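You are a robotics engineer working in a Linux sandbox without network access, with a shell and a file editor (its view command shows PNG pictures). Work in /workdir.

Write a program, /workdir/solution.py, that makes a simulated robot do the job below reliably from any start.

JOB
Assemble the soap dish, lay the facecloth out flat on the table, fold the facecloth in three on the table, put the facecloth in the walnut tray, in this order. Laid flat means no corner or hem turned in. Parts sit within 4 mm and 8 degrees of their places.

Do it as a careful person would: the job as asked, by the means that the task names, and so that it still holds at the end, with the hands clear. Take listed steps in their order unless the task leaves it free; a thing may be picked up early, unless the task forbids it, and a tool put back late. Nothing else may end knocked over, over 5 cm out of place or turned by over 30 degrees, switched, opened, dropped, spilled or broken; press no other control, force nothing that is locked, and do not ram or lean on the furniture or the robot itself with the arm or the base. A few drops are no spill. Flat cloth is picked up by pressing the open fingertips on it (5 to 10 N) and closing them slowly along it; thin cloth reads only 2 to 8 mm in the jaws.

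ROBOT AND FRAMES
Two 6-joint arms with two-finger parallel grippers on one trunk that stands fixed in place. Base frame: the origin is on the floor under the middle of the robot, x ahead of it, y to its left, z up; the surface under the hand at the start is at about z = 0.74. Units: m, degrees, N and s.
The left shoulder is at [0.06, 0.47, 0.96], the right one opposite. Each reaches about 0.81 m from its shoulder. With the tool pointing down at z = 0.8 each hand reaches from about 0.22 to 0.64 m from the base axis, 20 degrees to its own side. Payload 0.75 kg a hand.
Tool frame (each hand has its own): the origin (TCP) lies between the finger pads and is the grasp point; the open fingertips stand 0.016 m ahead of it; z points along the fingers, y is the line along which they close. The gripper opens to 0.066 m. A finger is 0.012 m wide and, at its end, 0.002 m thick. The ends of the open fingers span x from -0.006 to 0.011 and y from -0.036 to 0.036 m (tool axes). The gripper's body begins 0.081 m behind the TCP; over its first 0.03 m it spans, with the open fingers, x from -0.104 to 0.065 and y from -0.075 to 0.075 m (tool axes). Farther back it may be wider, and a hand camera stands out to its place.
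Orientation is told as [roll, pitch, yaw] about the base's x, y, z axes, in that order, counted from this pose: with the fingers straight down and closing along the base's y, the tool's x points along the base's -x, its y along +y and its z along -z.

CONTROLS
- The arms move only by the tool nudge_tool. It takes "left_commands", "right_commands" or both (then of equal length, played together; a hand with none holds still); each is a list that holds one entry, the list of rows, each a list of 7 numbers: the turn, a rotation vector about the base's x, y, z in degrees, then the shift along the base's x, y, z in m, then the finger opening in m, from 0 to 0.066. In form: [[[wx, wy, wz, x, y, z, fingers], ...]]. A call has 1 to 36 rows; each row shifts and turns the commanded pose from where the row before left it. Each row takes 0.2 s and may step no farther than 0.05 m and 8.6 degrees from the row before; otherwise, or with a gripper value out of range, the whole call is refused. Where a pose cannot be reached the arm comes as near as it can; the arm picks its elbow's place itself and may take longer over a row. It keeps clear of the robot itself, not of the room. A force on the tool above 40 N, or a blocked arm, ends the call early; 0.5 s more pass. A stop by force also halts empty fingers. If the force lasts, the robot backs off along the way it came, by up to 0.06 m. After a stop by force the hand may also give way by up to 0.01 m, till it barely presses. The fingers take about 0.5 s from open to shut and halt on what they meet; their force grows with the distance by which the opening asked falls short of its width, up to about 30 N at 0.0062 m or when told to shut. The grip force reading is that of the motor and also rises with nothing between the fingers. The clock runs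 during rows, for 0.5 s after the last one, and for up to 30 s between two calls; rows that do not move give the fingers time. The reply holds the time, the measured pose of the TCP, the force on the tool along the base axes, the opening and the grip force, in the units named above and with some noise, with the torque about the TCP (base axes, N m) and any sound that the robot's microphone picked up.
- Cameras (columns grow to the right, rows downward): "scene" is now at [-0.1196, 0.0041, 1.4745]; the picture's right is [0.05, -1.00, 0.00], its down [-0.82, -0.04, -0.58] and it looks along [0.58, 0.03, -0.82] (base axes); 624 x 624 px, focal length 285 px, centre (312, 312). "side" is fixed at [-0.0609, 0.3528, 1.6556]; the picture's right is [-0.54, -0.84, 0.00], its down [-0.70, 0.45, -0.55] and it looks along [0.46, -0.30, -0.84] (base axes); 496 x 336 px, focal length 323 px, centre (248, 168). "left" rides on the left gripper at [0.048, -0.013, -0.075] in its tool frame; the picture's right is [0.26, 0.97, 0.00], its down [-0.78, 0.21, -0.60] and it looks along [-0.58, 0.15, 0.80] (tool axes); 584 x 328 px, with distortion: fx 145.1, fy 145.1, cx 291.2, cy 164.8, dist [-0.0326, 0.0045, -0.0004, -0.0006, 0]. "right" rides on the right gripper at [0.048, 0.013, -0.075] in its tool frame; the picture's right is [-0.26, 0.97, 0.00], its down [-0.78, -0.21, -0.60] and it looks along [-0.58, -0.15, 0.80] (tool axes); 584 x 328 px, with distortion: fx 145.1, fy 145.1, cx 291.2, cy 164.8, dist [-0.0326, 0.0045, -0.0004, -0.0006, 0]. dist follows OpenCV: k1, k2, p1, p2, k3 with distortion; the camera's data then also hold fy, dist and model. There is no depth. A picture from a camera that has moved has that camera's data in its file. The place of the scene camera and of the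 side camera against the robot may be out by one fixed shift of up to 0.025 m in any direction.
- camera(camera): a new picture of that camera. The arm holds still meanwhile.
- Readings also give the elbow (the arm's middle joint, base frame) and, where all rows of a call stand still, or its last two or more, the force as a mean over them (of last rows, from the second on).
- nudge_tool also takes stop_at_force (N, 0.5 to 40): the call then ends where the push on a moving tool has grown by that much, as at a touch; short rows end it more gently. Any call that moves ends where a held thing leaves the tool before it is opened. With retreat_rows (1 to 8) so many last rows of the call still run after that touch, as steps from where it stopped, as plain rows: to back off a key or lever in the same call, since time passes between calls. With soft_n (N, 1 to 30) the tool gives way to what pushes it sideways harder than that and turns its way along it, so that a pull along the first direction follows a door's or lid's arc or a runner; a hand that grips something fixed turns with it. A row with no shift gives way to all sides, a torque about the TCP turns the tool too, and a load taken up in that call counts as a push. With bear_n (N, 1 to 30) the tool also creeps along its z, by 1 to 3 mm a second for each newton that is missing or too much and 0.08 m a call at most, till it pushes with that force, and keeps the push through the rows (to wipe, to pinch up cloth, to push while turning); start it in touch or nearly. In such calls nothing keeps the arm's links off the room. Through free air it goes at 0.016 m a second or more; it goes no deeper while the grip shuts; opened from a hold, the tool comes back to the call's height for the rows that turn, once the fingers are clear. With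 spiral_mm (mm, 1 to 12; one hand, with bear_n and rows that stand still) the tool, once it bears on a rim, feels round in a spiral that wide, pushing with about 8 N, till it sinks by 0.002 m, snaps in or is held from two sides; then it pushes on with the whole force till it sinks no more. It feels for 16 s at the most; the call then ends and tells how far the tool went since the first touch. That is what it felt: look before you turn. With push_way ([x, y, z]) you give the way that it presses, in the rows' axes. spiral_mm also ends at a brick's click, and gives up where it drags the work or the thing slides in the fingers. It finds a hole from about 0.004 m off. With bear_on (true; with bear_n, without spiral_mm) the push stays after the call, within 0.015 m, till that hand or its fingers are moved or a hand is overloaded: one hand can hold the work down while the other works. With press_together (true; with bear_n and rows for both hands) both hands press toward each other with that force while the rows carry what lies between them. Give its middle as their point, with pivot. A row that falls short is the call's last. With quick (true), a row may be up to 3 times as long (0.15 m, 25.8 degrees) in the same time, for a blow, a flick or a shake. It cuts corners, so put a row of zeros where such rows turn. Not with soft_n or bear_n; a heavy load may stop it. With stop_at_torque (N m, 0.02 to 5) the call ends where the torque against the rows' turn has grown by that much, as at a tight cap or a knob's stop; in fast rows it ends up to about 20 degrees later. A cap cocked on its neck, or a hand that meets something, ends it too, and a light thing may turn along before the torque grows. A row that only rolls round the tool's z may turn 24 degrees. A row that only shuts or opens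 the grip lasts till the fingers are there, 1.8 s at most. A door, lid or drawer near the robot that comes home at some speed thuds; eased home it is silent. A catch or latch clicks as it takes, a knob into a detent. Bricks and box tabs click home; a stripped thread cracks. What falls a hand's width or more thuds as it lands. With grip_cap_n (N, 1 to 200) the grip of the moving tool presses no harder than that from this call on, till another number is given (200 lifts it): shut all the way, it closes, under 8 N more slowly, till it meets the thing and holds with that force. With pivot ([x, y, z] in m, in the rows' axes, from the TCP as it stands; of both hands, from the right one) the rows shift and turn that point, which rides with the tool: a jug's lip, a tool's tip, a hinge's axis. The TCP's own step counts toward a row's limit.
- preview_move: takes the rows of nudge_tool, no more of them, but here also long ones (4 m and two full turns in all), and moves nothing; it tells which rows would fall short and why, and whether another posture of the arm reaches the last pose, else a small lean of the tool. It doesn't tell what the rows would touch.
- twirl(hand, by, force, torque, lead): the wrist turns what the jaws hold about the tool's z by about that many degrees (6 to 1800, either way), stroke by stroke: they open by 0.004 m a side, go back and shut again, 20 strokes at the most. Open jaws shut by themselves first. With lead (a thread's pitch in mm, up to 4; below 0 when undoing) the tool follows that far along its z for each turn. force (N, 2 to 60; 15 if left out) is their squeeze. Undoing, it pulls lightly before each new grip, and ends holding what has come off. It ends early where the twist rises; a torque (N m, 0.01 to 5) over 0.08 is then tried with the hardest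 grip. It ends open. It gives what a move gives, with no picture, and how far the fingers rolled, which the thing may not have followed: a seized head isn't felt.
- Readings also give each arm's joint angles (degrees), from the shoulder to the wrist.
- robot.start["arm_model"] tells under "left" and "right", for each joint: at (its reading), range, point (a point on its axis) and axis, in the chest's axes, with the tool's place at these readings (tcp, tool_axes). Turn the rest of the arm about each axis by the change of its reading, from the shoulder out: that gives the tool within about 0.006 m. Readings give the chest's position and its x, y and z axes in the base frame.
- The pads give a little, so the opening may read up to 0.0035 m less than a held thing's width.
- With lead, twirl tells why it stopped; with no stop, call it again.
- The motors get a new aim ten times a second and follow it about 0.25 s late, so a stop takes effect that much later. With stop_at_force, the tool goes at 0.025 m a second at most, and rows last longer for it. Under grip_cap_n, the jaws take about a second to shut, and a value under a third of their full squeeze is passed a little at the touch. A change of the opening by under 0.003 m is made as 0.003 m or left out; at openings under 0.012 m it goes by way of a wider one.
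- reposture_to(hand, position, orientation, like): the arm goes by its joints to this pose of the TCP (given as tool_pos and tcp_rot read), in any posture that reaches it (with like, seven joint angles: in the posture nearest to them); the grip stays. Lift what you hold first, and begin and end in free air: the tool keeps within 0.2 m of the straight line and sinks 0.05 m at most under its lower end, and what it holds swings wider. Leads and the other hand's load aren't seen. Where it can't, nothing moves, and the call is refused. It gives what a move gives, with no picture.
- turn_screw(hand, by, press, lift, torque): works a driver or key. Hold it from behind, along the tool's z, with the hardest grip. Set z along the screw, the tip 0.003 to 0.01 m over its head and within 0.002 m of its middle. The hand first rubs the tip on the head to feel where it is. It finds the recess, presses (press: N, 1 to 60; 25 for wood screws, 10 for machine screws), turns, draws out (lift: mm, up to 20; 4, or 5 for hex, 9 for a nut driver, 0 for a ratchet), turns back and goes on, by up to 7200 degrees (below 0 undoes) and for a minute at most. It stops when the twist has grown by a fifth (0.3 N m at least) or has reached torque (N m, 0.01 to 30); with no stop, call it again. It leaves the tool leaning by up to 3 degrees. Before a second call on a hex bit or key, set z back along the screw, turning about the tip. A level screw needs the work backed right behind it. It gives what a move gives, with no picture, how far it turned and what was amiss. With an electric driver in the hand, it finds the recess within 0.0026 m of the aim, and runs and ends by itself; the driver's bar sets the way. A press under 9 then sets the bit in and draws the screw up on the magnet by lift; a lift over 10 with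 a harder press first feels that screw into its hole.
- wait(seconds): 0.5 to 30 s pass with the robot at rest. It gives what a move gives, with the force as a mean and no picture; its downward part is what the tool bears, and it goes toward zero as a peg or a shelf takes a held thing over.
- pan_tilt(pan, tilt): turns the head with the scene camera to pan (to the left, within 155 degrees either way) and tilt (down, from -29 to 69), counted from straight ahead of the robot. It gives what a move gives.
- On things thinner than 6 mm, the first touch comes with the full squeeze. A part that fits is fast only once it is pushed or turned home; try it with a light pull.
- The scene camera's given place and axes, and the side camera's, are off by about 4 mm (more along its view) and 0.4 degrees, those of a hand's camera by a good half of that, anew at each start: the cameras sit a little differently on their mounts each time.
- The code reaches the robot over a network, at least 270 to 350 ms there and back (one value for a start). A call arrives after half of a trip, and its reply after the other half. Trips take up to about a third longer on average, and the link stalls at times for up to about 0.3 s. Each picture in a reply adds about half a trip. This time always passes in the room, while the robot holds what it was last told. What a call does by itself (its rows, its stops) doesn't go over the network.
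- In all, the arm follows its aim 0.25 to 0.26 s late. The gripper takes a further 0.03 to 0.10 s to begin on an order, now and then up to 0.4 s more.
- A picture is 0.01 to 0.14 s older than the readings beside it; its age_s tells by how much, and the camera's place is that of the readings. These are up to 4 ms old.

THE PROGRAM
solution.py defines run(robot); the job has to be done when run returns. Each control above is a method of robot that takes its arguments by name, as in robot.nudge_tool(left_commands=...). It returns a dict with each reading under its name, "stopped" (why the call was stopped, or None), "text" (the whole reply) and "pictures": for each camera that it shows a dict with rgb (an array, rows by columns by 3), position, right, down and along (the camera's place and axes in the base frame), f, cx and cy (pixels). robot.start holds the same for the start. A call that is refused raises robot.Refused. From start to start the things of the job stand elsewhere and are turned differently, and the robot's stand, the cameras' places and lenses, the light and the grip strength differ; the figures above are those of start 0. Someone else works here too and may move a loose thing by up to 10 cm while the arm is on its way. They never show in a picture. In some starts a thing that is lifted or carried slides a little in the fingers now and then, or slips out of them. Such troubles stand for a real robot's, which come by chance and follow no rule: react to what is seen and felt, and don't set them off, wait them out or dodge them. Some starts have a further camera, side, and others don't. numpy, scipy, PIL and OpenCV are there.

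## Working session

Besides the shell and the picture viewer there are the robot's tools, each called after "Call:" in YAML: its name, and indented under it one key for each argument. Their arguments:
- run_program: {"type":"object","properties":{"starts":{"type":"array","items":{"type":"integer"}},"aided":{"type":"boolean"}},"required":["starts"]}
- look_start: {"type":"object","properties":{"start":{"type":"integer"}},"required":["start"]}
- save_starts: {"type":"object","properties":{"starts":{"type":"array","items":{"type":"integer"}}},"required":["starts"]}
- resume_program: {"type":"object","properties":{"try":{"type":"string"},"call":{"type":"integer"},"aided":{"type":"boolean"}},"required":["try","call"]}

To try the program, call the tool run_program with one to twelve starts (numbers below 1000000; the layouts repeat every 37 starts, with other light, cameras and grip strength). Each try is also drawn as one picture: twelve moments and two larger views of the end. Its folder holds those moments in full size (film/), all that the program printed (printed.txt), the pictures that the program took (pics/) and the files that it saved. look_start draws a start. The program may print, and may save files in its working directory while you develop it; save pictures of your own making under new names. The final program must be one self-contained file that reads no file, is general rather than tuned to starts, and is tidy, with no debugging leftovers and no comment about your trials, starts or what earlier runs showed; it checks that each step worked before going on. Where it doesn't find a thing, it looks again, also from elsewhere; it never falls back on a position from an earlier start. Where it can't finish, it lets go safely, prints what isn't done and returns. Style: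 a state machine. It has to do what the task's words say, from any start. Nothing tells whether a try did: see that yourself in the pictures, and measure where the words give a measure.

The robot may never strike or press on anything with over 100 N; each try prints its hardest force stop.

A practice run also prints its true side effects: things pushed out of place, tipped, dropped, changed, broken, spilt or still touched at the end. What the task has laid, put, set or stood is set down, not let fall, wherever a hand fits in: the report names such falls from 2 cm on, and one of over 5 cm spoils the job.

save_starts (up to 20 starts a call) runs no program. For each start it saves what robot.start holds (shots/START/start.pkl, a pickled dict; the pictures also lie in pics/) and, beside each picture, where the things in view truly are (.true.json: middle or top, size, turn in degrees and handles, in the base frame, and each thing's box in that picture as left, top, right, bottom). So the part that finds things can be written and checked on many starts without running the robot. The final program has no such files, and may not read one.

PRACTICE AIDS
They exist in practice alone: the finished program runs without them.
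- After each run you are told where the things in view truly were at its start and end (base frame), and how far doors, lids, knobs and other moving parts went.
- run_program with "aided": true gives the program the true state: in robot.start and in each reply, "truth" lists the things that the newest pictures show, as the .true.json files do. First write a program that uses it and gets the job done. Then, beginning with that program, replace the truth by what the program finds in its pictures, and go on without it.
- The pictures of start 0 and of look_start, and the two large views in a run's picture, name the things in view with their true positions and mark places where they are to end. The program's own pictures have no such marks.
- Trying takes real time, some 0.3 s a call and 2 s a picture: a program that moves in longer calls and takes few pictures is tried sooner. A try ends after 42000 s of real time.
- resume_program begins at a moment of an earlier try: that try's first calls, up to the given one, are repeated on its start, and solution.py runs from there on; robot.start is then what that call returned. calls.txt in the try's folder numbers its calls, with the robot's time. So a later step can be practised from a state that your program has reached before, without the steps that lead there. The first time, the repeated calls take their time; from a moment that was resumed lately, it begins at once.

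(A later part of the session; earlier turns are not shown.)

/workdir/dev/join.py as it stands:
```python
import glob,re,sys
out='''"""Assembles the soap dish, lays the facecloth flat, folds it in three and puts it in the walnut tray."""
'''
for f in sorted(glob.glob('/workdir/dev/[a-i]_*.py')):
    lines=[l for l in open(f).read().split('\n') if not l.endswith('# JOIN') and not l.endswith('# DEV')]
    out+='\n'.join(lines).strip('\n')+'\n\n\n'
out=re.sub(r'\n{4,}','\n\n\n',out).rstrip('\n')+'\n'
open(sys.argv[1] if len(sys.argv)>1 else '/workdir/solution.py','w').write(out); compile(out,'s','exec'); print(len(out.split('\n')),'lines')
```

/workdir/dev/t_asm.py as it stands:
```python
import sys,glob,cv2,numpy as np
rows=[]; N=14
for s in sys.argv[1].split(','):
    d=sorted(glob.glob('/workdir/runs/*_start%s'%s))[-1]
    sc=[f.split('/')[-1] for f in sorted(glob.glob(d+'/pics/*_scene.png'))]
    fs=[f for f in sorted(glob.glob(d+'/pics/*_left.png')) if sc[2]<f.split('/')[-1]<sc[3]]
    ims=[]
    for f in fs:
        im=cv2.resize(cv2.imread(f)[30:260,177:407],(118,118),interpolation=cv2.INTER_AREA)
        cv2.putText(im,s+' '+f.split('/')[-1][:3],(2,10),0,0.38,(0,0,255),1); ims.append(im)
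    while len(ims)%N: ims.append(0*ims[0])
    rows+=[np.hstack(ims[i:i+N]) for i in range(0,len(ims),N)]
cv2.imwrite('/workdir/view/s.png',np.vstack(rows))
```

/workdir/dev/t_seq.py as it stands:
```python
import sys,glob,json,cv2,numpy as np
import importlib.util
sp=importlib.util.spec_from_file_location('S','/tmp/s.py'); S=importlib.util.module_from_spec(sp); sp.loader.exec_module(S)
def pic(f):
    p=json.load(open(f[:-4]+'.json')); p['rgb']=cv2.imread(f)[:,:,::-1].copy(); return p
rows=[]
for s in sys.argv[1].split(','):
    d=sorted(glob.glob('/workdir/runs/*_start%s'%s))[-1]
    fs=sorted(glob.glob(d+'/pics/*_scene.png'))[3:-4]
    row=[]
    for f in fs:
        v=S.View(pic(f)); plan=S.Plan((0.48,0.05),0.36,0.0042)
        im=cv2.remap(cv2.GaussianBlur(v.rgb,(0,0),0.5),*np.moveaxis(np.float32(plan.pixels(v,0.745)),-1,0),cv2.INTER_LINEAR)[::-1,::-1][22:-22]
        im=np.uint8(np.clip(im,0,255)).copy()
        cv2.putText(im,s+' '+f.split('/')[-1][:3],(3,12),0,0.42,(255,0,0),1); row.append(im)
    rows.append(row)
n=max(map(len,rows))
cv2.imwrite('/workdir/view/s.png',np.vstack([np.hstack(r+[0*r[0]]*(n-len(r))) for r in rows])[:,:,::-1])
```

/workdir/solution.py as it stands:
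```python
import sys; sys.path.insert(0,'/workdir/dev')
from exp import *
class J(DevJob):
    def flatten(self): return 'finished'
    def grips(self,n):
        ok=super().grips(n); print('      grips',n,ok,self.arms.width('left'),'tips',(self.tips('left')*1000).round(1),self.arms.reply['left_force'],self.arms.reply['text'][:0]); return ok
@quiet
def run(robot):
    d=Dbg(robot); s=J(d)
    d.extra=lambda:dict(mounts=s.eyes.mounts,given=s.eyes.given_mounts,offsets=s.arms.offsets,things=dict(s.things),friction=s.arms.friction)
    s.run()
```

```bash
cd /workdir; python3 dev/join.py; cat runs/063_start270/log.txt | cut -c1-170
```

```text
1731 lines
== explore pic 0 call 0 t 0.0
   met {'scene': 4.6, 'left': 7.1, 'right': 3.3}
explore p0 c14 
== assemble pic 8 call 14 t 39.3
      dish [294.9 243.4 746. ] yaw 2.4 tilt 0.1 quality 1.00
      rack [334.3 324.4 744.4] yaw -2.2 tilt 4.1 quality 0.88
      rack [335.  324.  742.5] yaw -2.3 tilt 0.4 quality 0.87
      off [0.8 0.8 0.4]
      grips rack True 0.0569 tips [335.7 324.8 756.1] [2.5, -1.2, 6.5] 
      grips rack True 0.0569 tips [336.8 324.8 795.7] [-0.8, 0.6, -8.3] 
      off [0.9 1.3 3.6] held [ 5.3  0.3 27.8] tilt 3.7 q 0.69
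      grips rack True 0.0569 tips [297.7 247.1 790.3] [-5.0, 7.3, 1.5] 
      off [ 2.8  2.  -1.4] held [ 5.3  0.3 27.6] tilt 10.3 q 0.90
      grips rack True 0.0569 tips [294.4 243.9 784.6] [2.0, -1.6, 5.7] 
      off [-0.9 -1.2 -0.1] held [ 5.6  0.4 27.5] tilt 9.7 q 0.86
      dish again [-0.  -0.1  0. ] 0.34 of 0.34
      grips rack True 0.0569 tips [295.  244.8 777.6] [0.0, 0.2, 3.8] 
      off [-0.2 -0.1  1.9] held [ 5.5  0.5 27.5] tilt 9.8 q 0.89
      grips rack True 0.0569 tips [295.7 240.8 775.6] [-5.8, 7.8, 1.5] 
      off [0.5 1.9 0.9] held [ 5.3  0.6 27.6] tilt 10.0 q 0.91
      grips rack True 0.0569 tips [294.5 239.5 765.6] [6.6, -7.6, -6.3] 
      off [-1.  -1.4 -0.4] held [ 5.6  0.4 27.4] tilt 0.5 q 0.93
assemble p8 c46  put rack
== assemble pic 17 call 46 t 88.9
      rack [294.  240.1 752.6] yaw 2.4 tilt 0.1 quality 1.00
      dish round rack [294.9 240.6 746. ] yaw 2.3 quality 0.88
      soap [287.1 430.  746.7] yaw 2.1 tilt 0.0 quality 1.00
      soap [287.  430.1 746.7] yaw 2.1 tilt 0.0 quality 1.00
      off [ 0.7 -0.3  1.5]
      grips soap True 0.0452 tips [287.3 430.  757. ] [0.4, 0.4, 7.3] 
      grips soap False 0.0 tips [290.5 428.3 799.7] [-3.4, 1.3, 1.4] 
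      lost: None 0.0
assemble p17 c62  put soap
== assemble pic 20 call 62 t 110.8
      rack [294.1 239.8 752.8] yaw 2.4 tilt 0.1 quality 1.00
      dish round rack [294.9 240.4 746. ] yaw 2.4 quality 1.00
      soap [288.8 429.4 746.7] yaw 4.0 tilt 0.0 quality 1.00
      soap [288.8 429.5 746.7] yaw 4.3 tilt 0.0 quality 1.00
      off [-1.6  0.5 -0.7]
      grips soap True 0.0452 tips [288.  430.3 754.7] [-0.8, 0.7, 8.6] 
      grips soap True 0.0452 tips [289.5 429.7 796.9] [-0.6, -1.6, -9.6] 
      off [2.6 0.9 1.2] held [ 2.4  0.6 24.7] tilt 0.2 q 1.00
      grips soap True 0.0452 tips [293.6 241.  792.6] [-4.7, 6.3, 1.1] 
      off [ 0.9  1.4 -3.2] held [ 2.5  0.3 24.8] tilt 0.4 q 0.97
      grips soap True 0.0452 tips [292.2 240.  788.8] [1.4, -2.2, 4.6] 
      off [-0.8  0.6 -1.1] held [ 2.8  0.6 24.8] tilt 0.2 q 1.00
      dish again [-0.1  0.2  0.1] 0.38 of 0.37
      grips soap True 0.0452 tips [291.5 239.6 785.8] [-5.8, 3.8, 2.9] 
      off [-1.2  0.4  0.9] held [ 2.4  0.7 24.9] tilt 0.2 q 1.00
      grips soap True 0.0452 tips [294.9 237.8 782.5] [-0.8, -0.4, 4.1] 
      off [ 2.7 -1.6  1.2] held [ 2.2  0.6 25.3] tilt 0.8 q 0.90
      grips soap True 0.0452 tips [292.9 239.4 794. ] [-0.5, 2.0, -9.0] 
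      off [ 0.3  0.2 -2.1] held [ 2.4  0.7 25. ] tilt 0.3 q 0.95
      grips soap True 0.0452 tips [291.3 239.  790.7] [1.1, 0.1, 4.1] 
      off [-1.6 -0.3  0.8] held [ 2.7  0.7 24.9] tilt 0.3 q 0.96
      dish again [-0.1  0.3  0.1] 0.37 of 0.35
      grips soap True 0.0452 tips [293.4 239.6 784.7] [-4.1, 2.9, 3.1] 
      off [ 0.7  0.2 -0.4] held [ 2.6  0.5 25. ] tilt 0.3 q 0.93
      grips soap True 0.0452 tips [294.4 237.7 783.2] [-1.2, 0.8, 3.5] 
      off [ 2.  -1.4  1.6] held [ 2.2  0.9 25.5] tilt 1.4 q 0.92
      grips soap True 0.0452 tips [291.2 239.8 795.6] [-0.8, 0.3, -9.1] 
      off [-1.3  0.6 -0.5] held [ 2.1  0.7 25. ] tilt 0.4 q 1.00
      grips soap True 0.0452 tips [293.1 239.4 790.3] [0.4, -1.8, 4.1] 
      off [0.3 0.  0.4] held [ 2.5  0.8 24.8] tilt 0.4 q 0.99
      dish again [-0.1  0.3  0.3] 0.43 of 0.38
      grips soap True 0.0452 tips [291.8 240.  785.4] [-3.3, 4.3, 4.3] 
      off [-0.9  0.6 -0.2] held [ 2.3  0.7 25.5] tilt 0.3 q 1.00
      grips soap True 0.0452 tips [294.7 236.8 783.2] [1.1, -0.5, 3.2] 
      off [ 2.1 -2.5  2. ] held [ 2.4  0.8 25.2] tilt 0.9 q 0.97
assemble p20 c115  put soap
== assemble pic 36 call 115 t 172.9
      soap [296.2 237.8 772. ] yaw 3.1 tilt 0.0 quality 1.00
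      rack [294.3 240.1 752.2] yaw 2.6 tilt 0.0 quality 1.00
      dish round rack [295.2 240.6 746. ] yaw 2.5 quality 1.00
assemble p36 c119 
== flatten pic 37 call 119 t 179.9
flatten p37 c119 
```

Call:
run_program:
  starts: [311,313,319,323,326,329,331,332,334,336,340,341]

```text
start 311: the program ran to its end; ended at 347 s after 163 calls; force stops 0; side effects: none; picture: runs/064_start311/film.png
truly, at the start (base frame, m): china soap dish middle [0.313, 0.167, 0.755], turned -3.0 degrees; bamboo soap rack middle [0.318, 0.267, 0.756], turned -3.0 degrees; pink rose soap middle [0.292, 0.364, 0.758], turned -3.0 degrees; facecloth middle [0.504, 0.31, 0.758], its own corners [[0.614, 0.284, 0.746], [0.521, 0.359, 0.743], [0.519, 0.373, 0.759], [0.408, 0.186, 0.744]], 35% lying open; table top [0.588, -0.178, 0.74], turned 90.0 degrees; walnut tray top [0.407, -0.371, 0.746], turned 75.0 degrees; grey soap tray middle [0.318, 0.255, 0.746], turned -93.0 degrees; walnut tray middle [0.407, -0.371, 0.753], turned -105.0 degrees
truly, at the end (base frame, m): china soap dish middle [0.313, 0.163, 0.755], turned -2.0 degrees; bamboo soap rack middle [0.313, 0.164, 0.762], turned -2.0 degrees; pink rose soap middle [0.313, 0.163, 0.785], turned -2.0 degrees; facecloth middle [0.407, -0.369, 0.756], its own corners [[0.522, -0.455, 0.768], [0.258, -0.381, 0.769], [0.277, -0.303, 0.755], [0.546, -0.369, 0.772]], 35% lying open; table top [0.588, -0.178, 0.74], turned 90.0 degrees; walnut tray top [0.407, -0.371, 0.746], turned 75.0 degrees
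The job is done.

start 313: the program ran to its end; ended at 396 s after 172 calls; force stops 0; side effects: none; picture: runs/064_start313/film.png
truly, at the start (base frame, m): china soap dish middle [0.283, 0.174, 0.755], turned -7.0 degrees; bamboo soap rack middle [0.295, 0.274, 0.756], turned -7.0 degrees; pink rose soap middle [0.306, 0.361, 0.758], turned -7.0 degrees; facecloth middle [0.503, 0.297, 0.757], its own corners [[0.624, 0.28, 0.745], [0.519, 0.34, 0.743], [0.443, 0.433, 0.76], [0.407, 0.173, 0.744]], 40% lying open; table top [0.588, -0.178, 0.74], turned 90.0 degrees; walnut tray top [0.409, -0.395, 0.746], turned 69.0 degrees; grey soap tray middle [0.293, 0.262, 0.746], turned -97.0 degrees; walnut tray middle [0.409, -0.395, 0.753], turned -111.0 degrees
truly, at the end (base frame, m): china soap dish middle [0.282, 0.171, 0.755], turned -7.0 degrees; bamboo soap rack middle [0.282, 0.17, 0.762], turned -7.0 degrees; pink rose soap middle [0.281, 0.168, 0.785], turned -7.0 degrees; facecloth middle [0.41, -0.39, 0.757], its own corners [[0.52, -0.481, 0.767], [0.264, -0.383, 0.778], [0.292, -0.308, 0.756], [0.55, -0.395, 0.756]], 34% lying open; table top [0.588, -0.178, 0.74], turned 90.0 degrees; walnut tray top [0.409, -0.395, 0.746], turned 69.0 degrees
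The job is done.

start 319: the program ran to its end; ended at 327 s after 149 calls; force stops 0; side effects: none; picture: runs/064_start319/film.png
truly, at the start (base frame, m): china soap dish middle [0.313, 0.199, 0.755], turned -3.0 degrees; bamboo soap rack middle [0.319, 0.299, 0.756], turned -3.0 degrees; pink rose soap middle [0.323, 0.387, 0.758], turned -3.0 degrees; facecloth middle [0.524, 0.362, 0.757], its own corners [[0.634, 0.328, 0.747], [0.545, 0.402, 0.743], [0.51, 0.496, 0.769], [0.421, 0.248, 0.744]], 37% lying open; table top [0.588, -0.129, 0.74], turned 90.0 degrees; walnut tray top [0.403, -0.355, 0.746], turned 67.0 degrees; grey soap tray middle [0.318, 0.287, 0.746], turned -93.0 degrees
truly, at the end (base frame, m): china soap dish middle [0.313, 0.197, 0.755], turned -3.0 degrees; bamboo soap rack middle [0.312, 0.197, 0.762], turned -2.0 degrees; pink rose soap middle [0.312, 0.197, 0.785], turned -3.0 degrees; facecloth middle [0.411, -0.346, 0.755], its own corners [[0.512, -0.444, 0.767], [0.266, -0.321, 0.769], [0.3, -0.251, 0.755], [0.55, -0.363, 0.759]], 35% lying open; table top [0.588, -0.129, 0.74], turned 90.0 degrees; walnut tray top [0.403, -0.355, 0.746], turned 67.0 degrees
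The job is done.

start 323: the program ran to its end; ended at 471 s after 214 calls; force stops 0; side effects: none; picture: runs/064_start323/film.png
truly, at the start (base frame, m): china soap dish middle [0.257, 0.184, 0.755], turned 4.0 degrees; bamboo soap rack middle [0.25, 0.284, 0.756], turned 4.0 degrees; pink rose soap middle [0.243, 0.371, 0.758], turned 4.0 degrees; facecloth middle [0.517, 0.257, 0.76], its own corners [[0.614, 0.28, 0.756], [0.512, 0.312, 0.743], [0.532, 0.344, 0.766], [0.456, 0.144, 0.743]], 28% lying open; table top [0.538, -0.178, 0.74], turned 90.0 degrees; walnut tray top [0.4, -0.416, 0.746], turned 66.0 degrees; grey soap tray middle [0.251, 0.272, 0.746], turned -86.0 degrees; walnut tray middle [0.4, -0.416, 0.753], turned -114.0 degrees
truly, at the end (base frame, m): china soap dish middle [0.258, 0.182, 0.755], turned 4.0 degrees; bamboo soap rack middle [0.257, 0.182, 0.762], turned 5.0 degrees; pink rose soap middle [0.256, 0.182, 0.785], turned 5.0 degrees; facecloth middle [0.414, -0.402, 0.757], its own corners [[0.297, -0.329, 0.77], [0.542, -0.441, 0.773], [0.508, -0.512, 0.758], [0.267, -0.396, 0.758]], 33% lying open; table top [0.538, -0.178, 0.74], turned 90.0 degrees; walnut tray top [0.4, -0.416, 0.746], turned 66.0 degrees; walnut tray middle [0.4, -0.416, 0.753], turned -114.0 degrees
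The job is done.

start 326: the program ran to its end; ended at 372 s after 166 calls; force stops 0; side effects: none; picture: runs/064_start326/film.png
truly, at the start (base frame, m): china soap dish middle [0.317, 0.227, 0.755], turned 0.0 degrees; bamboo soap rack middle [0.317, 0.327, 0.756], turned 0.0 degrees; pink rose soap middle [0.316, 0.415, 0.758], turned 0.0 degrees; facecloth middle [0.51, 0.358, 0.757], its own corners [[0.623, 0.335, 0.745], [0.528, 0.402, 0.743], [0.49, 0.491, 0.768], [0.402, 0.239, 0.743]], 37% lying open; table top [0.588, -0.129, 0.74], turned 90.0 degrees; walnut tray top [0.407, -0.363, 0.746], turned 70.0 degrees; grey soap tray middle [0.317, 0.315, 0.746], turned -90.0 degrees; walnut tray middle [0.407, -0.363, 0.753], turned -110.0 degrees
truly, at the end (base frame, m): china soap dish middle [0.318, 0.225, 0.755], turned 0.0 degrees; bamboo soap rack middle [0.318, 0.224, 0.762], turned 0.0 degrees; pink rose soap middle [0.317, 0.224, 0.785], turned 0.0 degrees; facecloth middle [0.411, -0.359, 0.756], its own corners [[0.524, -0.455, 0.759], [0.268, -0.372, 0.774], [0.284, -0.285, 0.757], [0.544, -0.368, 0.772]], 36% lying open; table top [0.588, -0.129, 0.74], turned 90.0 degrees; walnut tray top [0.407, -0.363, 0.746], turned 70.0 degrees
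The job is done.

start 329: the program ran to its end; ended at 413 s after 182 calls; force stops 0; side effects: none; picture: runs/064_start329/film.png
truly, at the start (base frame, m): china soap dish middle [0.301, 0.122, 0.755], turned -3.0 degrees; bamboo soap rack middle [0.306, 0.222, 0.756], turned -3.0 degrees; pink rose soap middle [0.311, 0.31, 0.758], turned -3.0 degrees; facecloth middle [0.575, 0.23, 0.757], its own corners [[0.686, 0.205, 0.743], [0.592, 0.276, 0.743], [0.529, 0.365, 0.761], [0.475, 0.108, 0.744]], 40% lying open; table top [0.588, -0.228, 0.74], turned 90.0 degrees; walnut tray top [0.387, -0.428, 0.746], turned 88.0 degrees; grey soap tray middle [0.306, 0.21, 0.746], turned -93.0 degrees; walnut tray middle [0.387, -0.428, 0.753], turned -92.0 degrees
truly, at the end (base frame, m): china soap dish middle [0.301, 0.12, 0.755], turned -3.0 degrees; bamboo soap rack middle [0.3, 0.119, 0.762], turned -3.0 degrees; pink rose soap middle [0.3, 0.119, 0.785], turned -3.0 degrees; facecloth middle [0.385, -0.42, 0.757], its own corners [[0.513, -0.484, 0.769], [0.241, -0.457, 0.767], [0.245, -0.374, 0.757], [0.521, -0.393, 0.771]], 34% lying open; table top [0.588, -0.228, 0.74], turned 90.0 degrees; walnut tray top [0.387, -0.428, 0.746], turned 88.0 degrees; walnut tray middle [0.387, -0.428, 0.753], turned -92.0 degrees
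The job is done.

start 331: the program ran to its end; ended at 411 s after 196 calls; force stops 0; side effects: none; picture: runs/064_start331/film.png
truly, at the start (base frame, m): china soap dish middle [0.289, 0.205, 0.755], turned -2.0 degrees; bamboo soap rack middle [0.3, 0.311, 0.756], turned 7.0 degrees; pink rose soap middle [0.306, 0.4, 0.758], turned -8.0 degrees; facecloth middle [0.504, 0.297, 0.758], its own corners [[0.616, 0.278, 0.744], [0.515, 0.345, 0.743], [0.511, 0.346, 0.759], [0.409, 0.172, 0.743]], 35% lying open; table top [0.588, -0.128, 0.74], turned 90.0 degrees; walnut tray top [0.415, -0.338, 0.746], turned 83.0 degrees; grey soap tray middle [0.292, 0.293, 0.746], turned -92.0 degrees; walnut tray middle [0.415, -0.338, 0.753], turned -97.0 degrees
truly, at the end (base frame, m): china soap dish middle [0.289, 0.203, 0.755], turned -2.0 degrees; bamboo soap rack middle [0.287, 0.202, 0.762], turned -2.0 degrees; pink rose soap middle [0.288, 0.202, 0.785], turned -2.0 degrees; facecloth middle [0.415, -0.331, 0.755], its own corners [[0.542, -0.392, 0.768], [0.269, -0.363, 0.766], [0.281, -0.278, 0.756], [0.556, -0.306, 0.76]], 34% lying open; table top [0.588, -0.128, 0.74], turned 90.0 degrees; walnut tray top [0.415, -0.338, 0.746], turned 83.0 degrees
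The job is done.

start 332: the program ran to its end; ended at 374 s after 172 calls; force stops 0; side effects: none; picture: runs/064_start332/film.png
truly, at the start (base frame, m): china soap dish middle [0.316, 0.133, 0.755], turned 2.0 degrees; bamboo soap rack middle [0.312, 0.233, 0.756], turned 2.0 degrees; pink rose soap middle [0.329, 0.307, 0.758], turned 173.0 degrees; facecloth middle [0.533, 0.188, 0.757], its own corners [[0.643, 0.182, 0.763], [0.55, 0.234, 0.743], [0.548, 0.276, 0.758], [0.451, 0.066, 0.743]], 35% lying open; table top [0.588, -0.229, 0.74], turned 90.0 degrees; walnut tray top [0.399, -0.416, 0.746], turned 99.0 degrees; grey soap tray middle [0.313, 0.221, 0.746], turned -88.0 degrees
truly, at the end (base frame, m): china soap dish middle [0.316, 0.131, 0.755], turned 2.0 degrees; bamboo soap rack middle [0.316, 0.131, 0.762], turned 2.0 degrees; pink rose soap middle [0.316, 0.13, 0.785], turned -178.0 degrees; facecloth middle [0.405, -0.419, 0.756], its own corners [[0.543, -0.45, 0.771], [0.27, -0.48, 0.774], [0.26, -0.399, 0.756], [0.53, -0.356, 0.759]], 35% lying open; table top [0.588, -0.229, 0.74], turned 90.0 degrees; walnut tray top [0.399, -0.416, 0.746], turned 99.0 degrees; walnut tray middle [0.399, -0.416, 0.753], turned -81.0 degrees
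The job is done.

start 334: the program ran to its end; ended at 408 s after 176 calls; force stops 0; side effects: none; picture: runs/064_start334/film.png
truly, at the start (base frame, m): china soap dish middle [0.271, 0.165, 0.755], turned 0.0 degrees; bamboo soap rack middle [0.271, 0.265, 0.756], turned 0.0 degrees; pink rose soap middle [0.27, 0.353, 0.758], turned 0.0 degrees; facecloth middle [0.524, 0.217, 0.757], its own corners [[0.64, 0.216, 0.746], [0.528, 0.265, 0.743], [0.527, 0.277, 0.759], [0.442, 0.08, 0.743]], 35% lying open; table top [0.588, -0.178, 0.74], turned 90.0 degrees; walnut tray top [0.386, -0.408, 0.746], turned 92.0 degrees; grey soap tray middle [0.271, 0.253, 0.746], turned -90.0 degrees; walnut tray middle [0.386, -0.408, 0.753], turned -88.0 degrees
truly, at the end (base frame, m): china soap dish middle [0.271, 0.162, 0.755], turned 1.0 degrees; bamboo soap rack middle [0.27, 0.161, 0.762], turned 1.0 degrees; pink rose soap middle [0.269, 0.162, 0.785], turned 0.0 degrees; facecloth middle [0.382, -0.397, 0.757], its own corners [[0.514, -0.452, 0.768], [0.24, -0.44, 0.767], [0.241, -0.357, 0.762], [0.515, -0.362, 0.77]], 34% lying open; table top [0.588, -0.178, 0.74], turned 90.0 degrees; walnut tray top [0.386, -0.408, 0.746], turned 92.0 degrees; walnut tray middle [0.386, -0.408, 0.753], turned -88.0 degrees
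The job is done.

start 336: the program ran to its end; ended at 411 s after 175 calls; force stops 0; side effects: none; picture: runs/064_start336/film.png
truly, at the start (base frame, m): china soap dish middle [0.289, 0.099, 0.755], turned 3.0 degrees; bamboo soap rack middle [0.283, 0.199, 0.756], turned 3.0 degrees; pink rose soap middle [0.278, 0.287, 0.758], turned 3.0 degrees; facecloth middle [0.533, 0.24, 0.757], its own corners [[0.652, 0.215, 0.747], [0.547, 0.288, 0.743], [0.497, 0.37, 0.764], [0.451, 0.122, 0.743]], 38% lying open; table top [0.588, -0.229, 0.74], turned 90.0 degrees; walnut tray top [0.397, -0.441, 0.746], turned 69.0 degrees; grey soap tray middle [0.284, 0.187, 0.746], turned -87.0 degrees
truly, at the end (base frame, m): china soap dish middle [0.289, 0.098, 0.755], turned 4.0 degrees; bamboo soap rack middle [0.29, 0.097, 0.762], turned 4.0 degrees; pink rose soap middle [0.288, 0.097, 0.785], turned 3.0 degrees; facecloth middle [0.396, -0.442, 0.756], its own corners [[0.541, -0.441, 0.756], [0.275, -0.361, 0.757], [0.246, -0.445, 0.766], [0.508, -0.531, 0.767]], 35% lying open; table top [0.588, -0.229, 0.74], turned 90.0 degrees; walnut tray top [0.397, -0.441, 0.746], turned 69.0 degrees; walnut tray middle [0.397, -0.441, 0.753], turned -111.0 degrees
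The job is done.

start 340: the program ran to its end; ended at 369 s after 164 calls; force stops 0; side effects: none; picture: runs/064_start340/film.png
truly, at the start (base frame, m): china soap dish middle [0.324, 0.19, 0.755], turned 0.0 degrees; bamboo soap rack middle [0.324, 0.29, 0.756], turned 0.0 degrees; pink rose soap middle [0.328, 0.388, 0.758], turned 10.0 degrees; facecloth middle [0.581, 0.228, 0.757], its own corners [[0.691, 0.201, 0.745], [0.6, 0.271, 0.743], [0.564, 0.357, 0.776], [0.473, 0.111, 0.743]], 37% lying open; table top [0.588, -0.178, 0.74], turned 90.0 degrees; walnut tray top [0.409, -0.364, 0.746], turned 92.0 degrees; grey soap tray middle [0.324, 0.278, 0.746], turned -90.0 degrees
truly, at the end (base frame, m): china soap dish middle [0.324, 0.187, 0.755], turned 1.0 degrees; bamboo soap rack middle [0.326, 0.188, 0.762], turned 1.0 degrees; pink rose soap middle [0.326, 0.188, 0.785], turned 1.0 degrees; facecloth middle [0.414, -0.359, 0.755], its own corners [[0.549, -0.392, 0.767], [0.276, -0.403, 0.771], [0.272, -0.329, 0.756], [0.544, -0.307, 0.76]], 36% lying open; table top [0.588, -0.178, 0.74], turned 90.0 degrees; walnut tray top [0.409, -0.364, 0.746], turned 92.0 degrees
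The job is done.

start 341: the program ran to its end; ended at 410 s after 160 calls; force stops 0; side effects: none; picture: runs/064_start341/film.png
truly, at the start (base frame, m): china soap dish middle [0.255, 0.154, 0.755], turned -5.0 degrees; bamboo soap rack middle [0.263, 0.254, 0.756], turned -5.0 degrees; pink rose soap middle [0.27, 0.342, 0.758], turned -5.0 degrees; facecloth middle [0.506, 0.29, 0.757], its own corners [[0.621, 0.295, 0.744], [0.508, 0.332, 0.743], [0.512, 0.355, 0.762], [0.431, 0.147, 0.743]], 35% lying open; table top [0.538, -0.178, 0.74], turned 90.0 degrees; walnut tray top [0.395, -0.378, 0.746], turned 88.0 degrees; grey soap tray middle [0.262, 0.242, 0.746], turned -95.0 degrees; walnut tray middle [0.395, -0.378, 0.753], turned -92.0 degrees
truly, at the end (base frame, m): china soap dish middle [0.255, 0.151, 0.755], turned -5.0 degrees; bamboo soap rack middle [0.256, 0.151, 0.762], turned -4.0 degrees; pink rose soap middle [0.256, 0.149, 0.785], turned -4.0 degrees; facecloth middle [0.406, -0.371, 0.756], its own corners [[0.533, -0.438, 0.762], [0.261, -0.409, 0.774], [0.267, -0.327, 0.754], [0.538, -0.352, 0.772]], 35% lying open; table top [0.538, -0.178, 0.74], turned 90.0 degrees; walnut tray top [0.395, -0.378, 0.746], turned 88.0 degrees; walnut tray middle [0.395, -0.378, 0.753], turned -92.0 degrees
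The job is done.
```

```bash
cd /workdir; cp solution.py /tmp/s.py; python3 dev/t_seq.py 311,313,319,323,326,329,331,332,334,336,340,341; cp view/s.png view/f0.png; python3 dev/t_final.py 064 0 6; cp view/s.png view/f1.png; python3 dev/t_final.py 064 6 12; cp view/s.png view/f2.png; python3 - <<'EOF'
import cv2,numpy as np
a=np.hstack([cv2.imread('/workdir/view/f%d.png'%i) for i in (1,2)]); cv2.imwrite('/workdir/view/f1.png',cv2.resize(a,None,fx=0.62,fy=0.62,interpolation=cv2.INTER_AREA))
import glob
for d in sorted(glob.glob('runs/064_*')):
    fs=[f.split('/')[-1] for f in sorted(glob.glob(d+'/pics/*.png')) if not f.split('/')[-1].startswith('000')]
    s=''.join({'scene':' S','left':'l','right':'r'}[f[4:-4]] for f in fs)
    parts=s.split(' S')[1:]
    print(d[-3:],' '.join(str(len(p)) if len(p)>5 else (p or '-') for p in parts))
EOF
```

```text
311 6 22 l lr lr lr r - l
313 6 22 l r lr lr lr r - l
319 6 18 l lr lr lr r - l
323 6 28 l lr lr lr lr lr lr r - l
326 6 21 l lr lr lr r - l
329 6 23 l r lr lr lr r - l
331 6 28 l lr lr lr r - l
332 6 22 l r lr lr lr r - l
334 6 23 l r lr lr lr r - l
336 6 22 l lr lr lr lr r - l
340 6 23 l lr lr lr r - l
341 6 18 l r lr lr lr r - l
```

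View /workdir/view/f0.png

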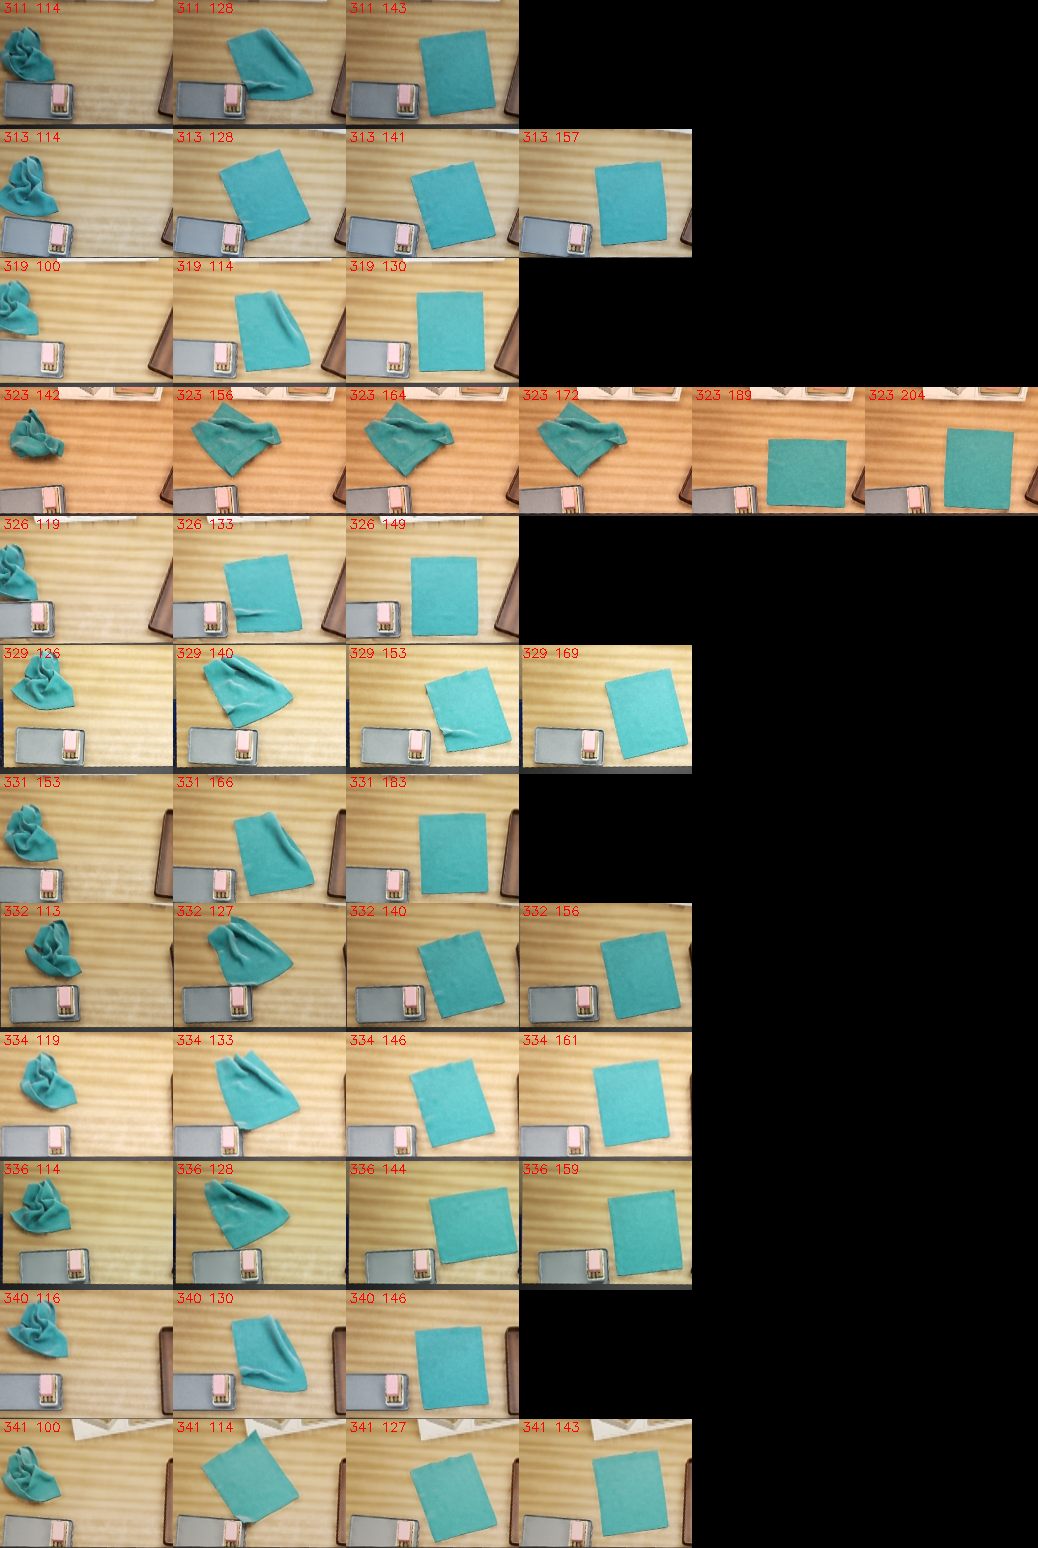

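View /workdir/view/f1.png

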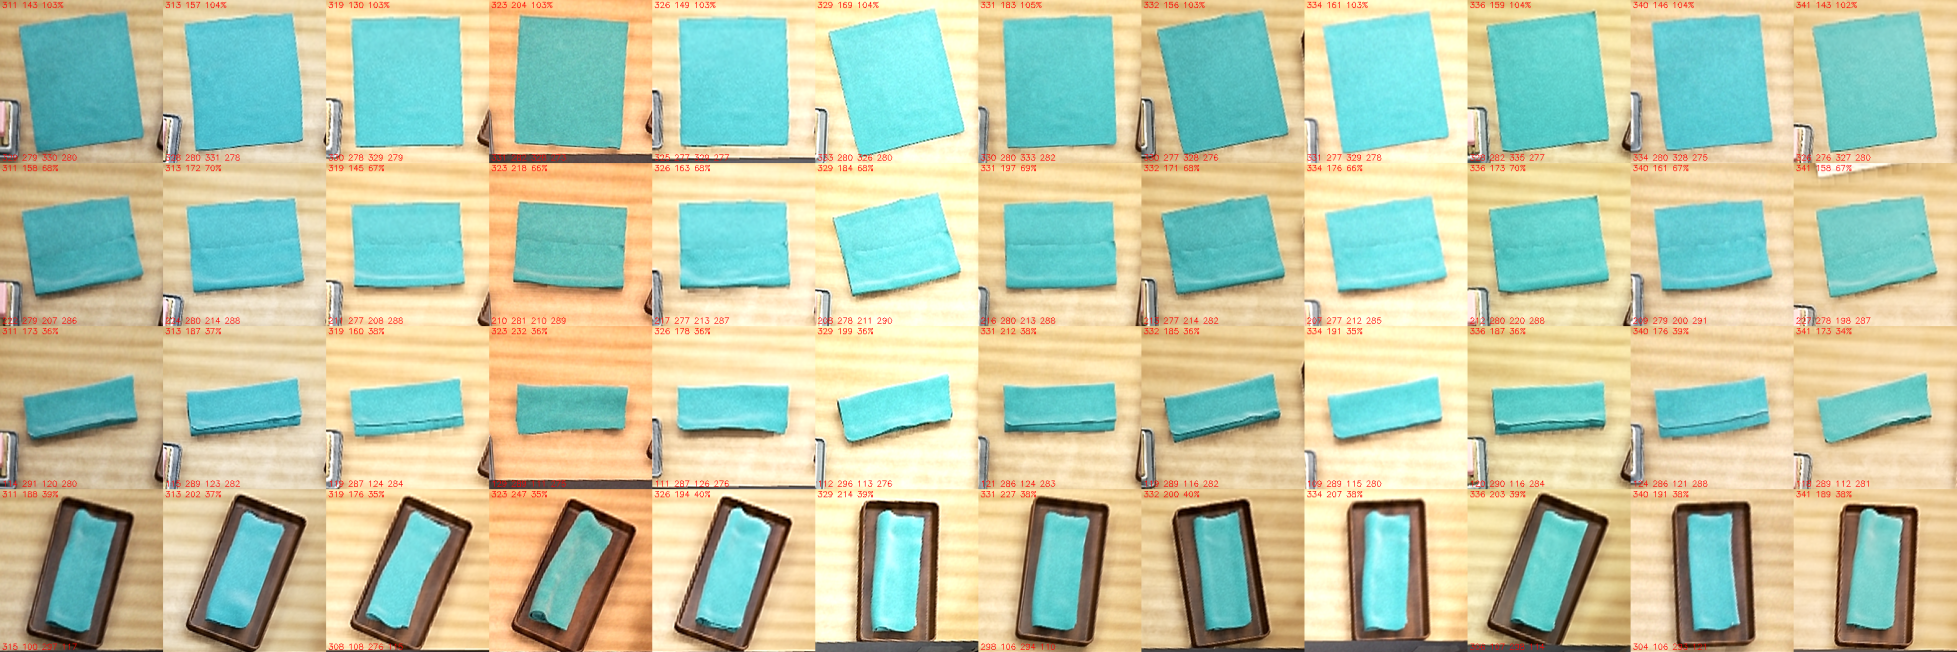

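```bash
cd /workdir; python3 dev/t_asm.py 323,331,329,334,340,326
```

```text
(no output)
```

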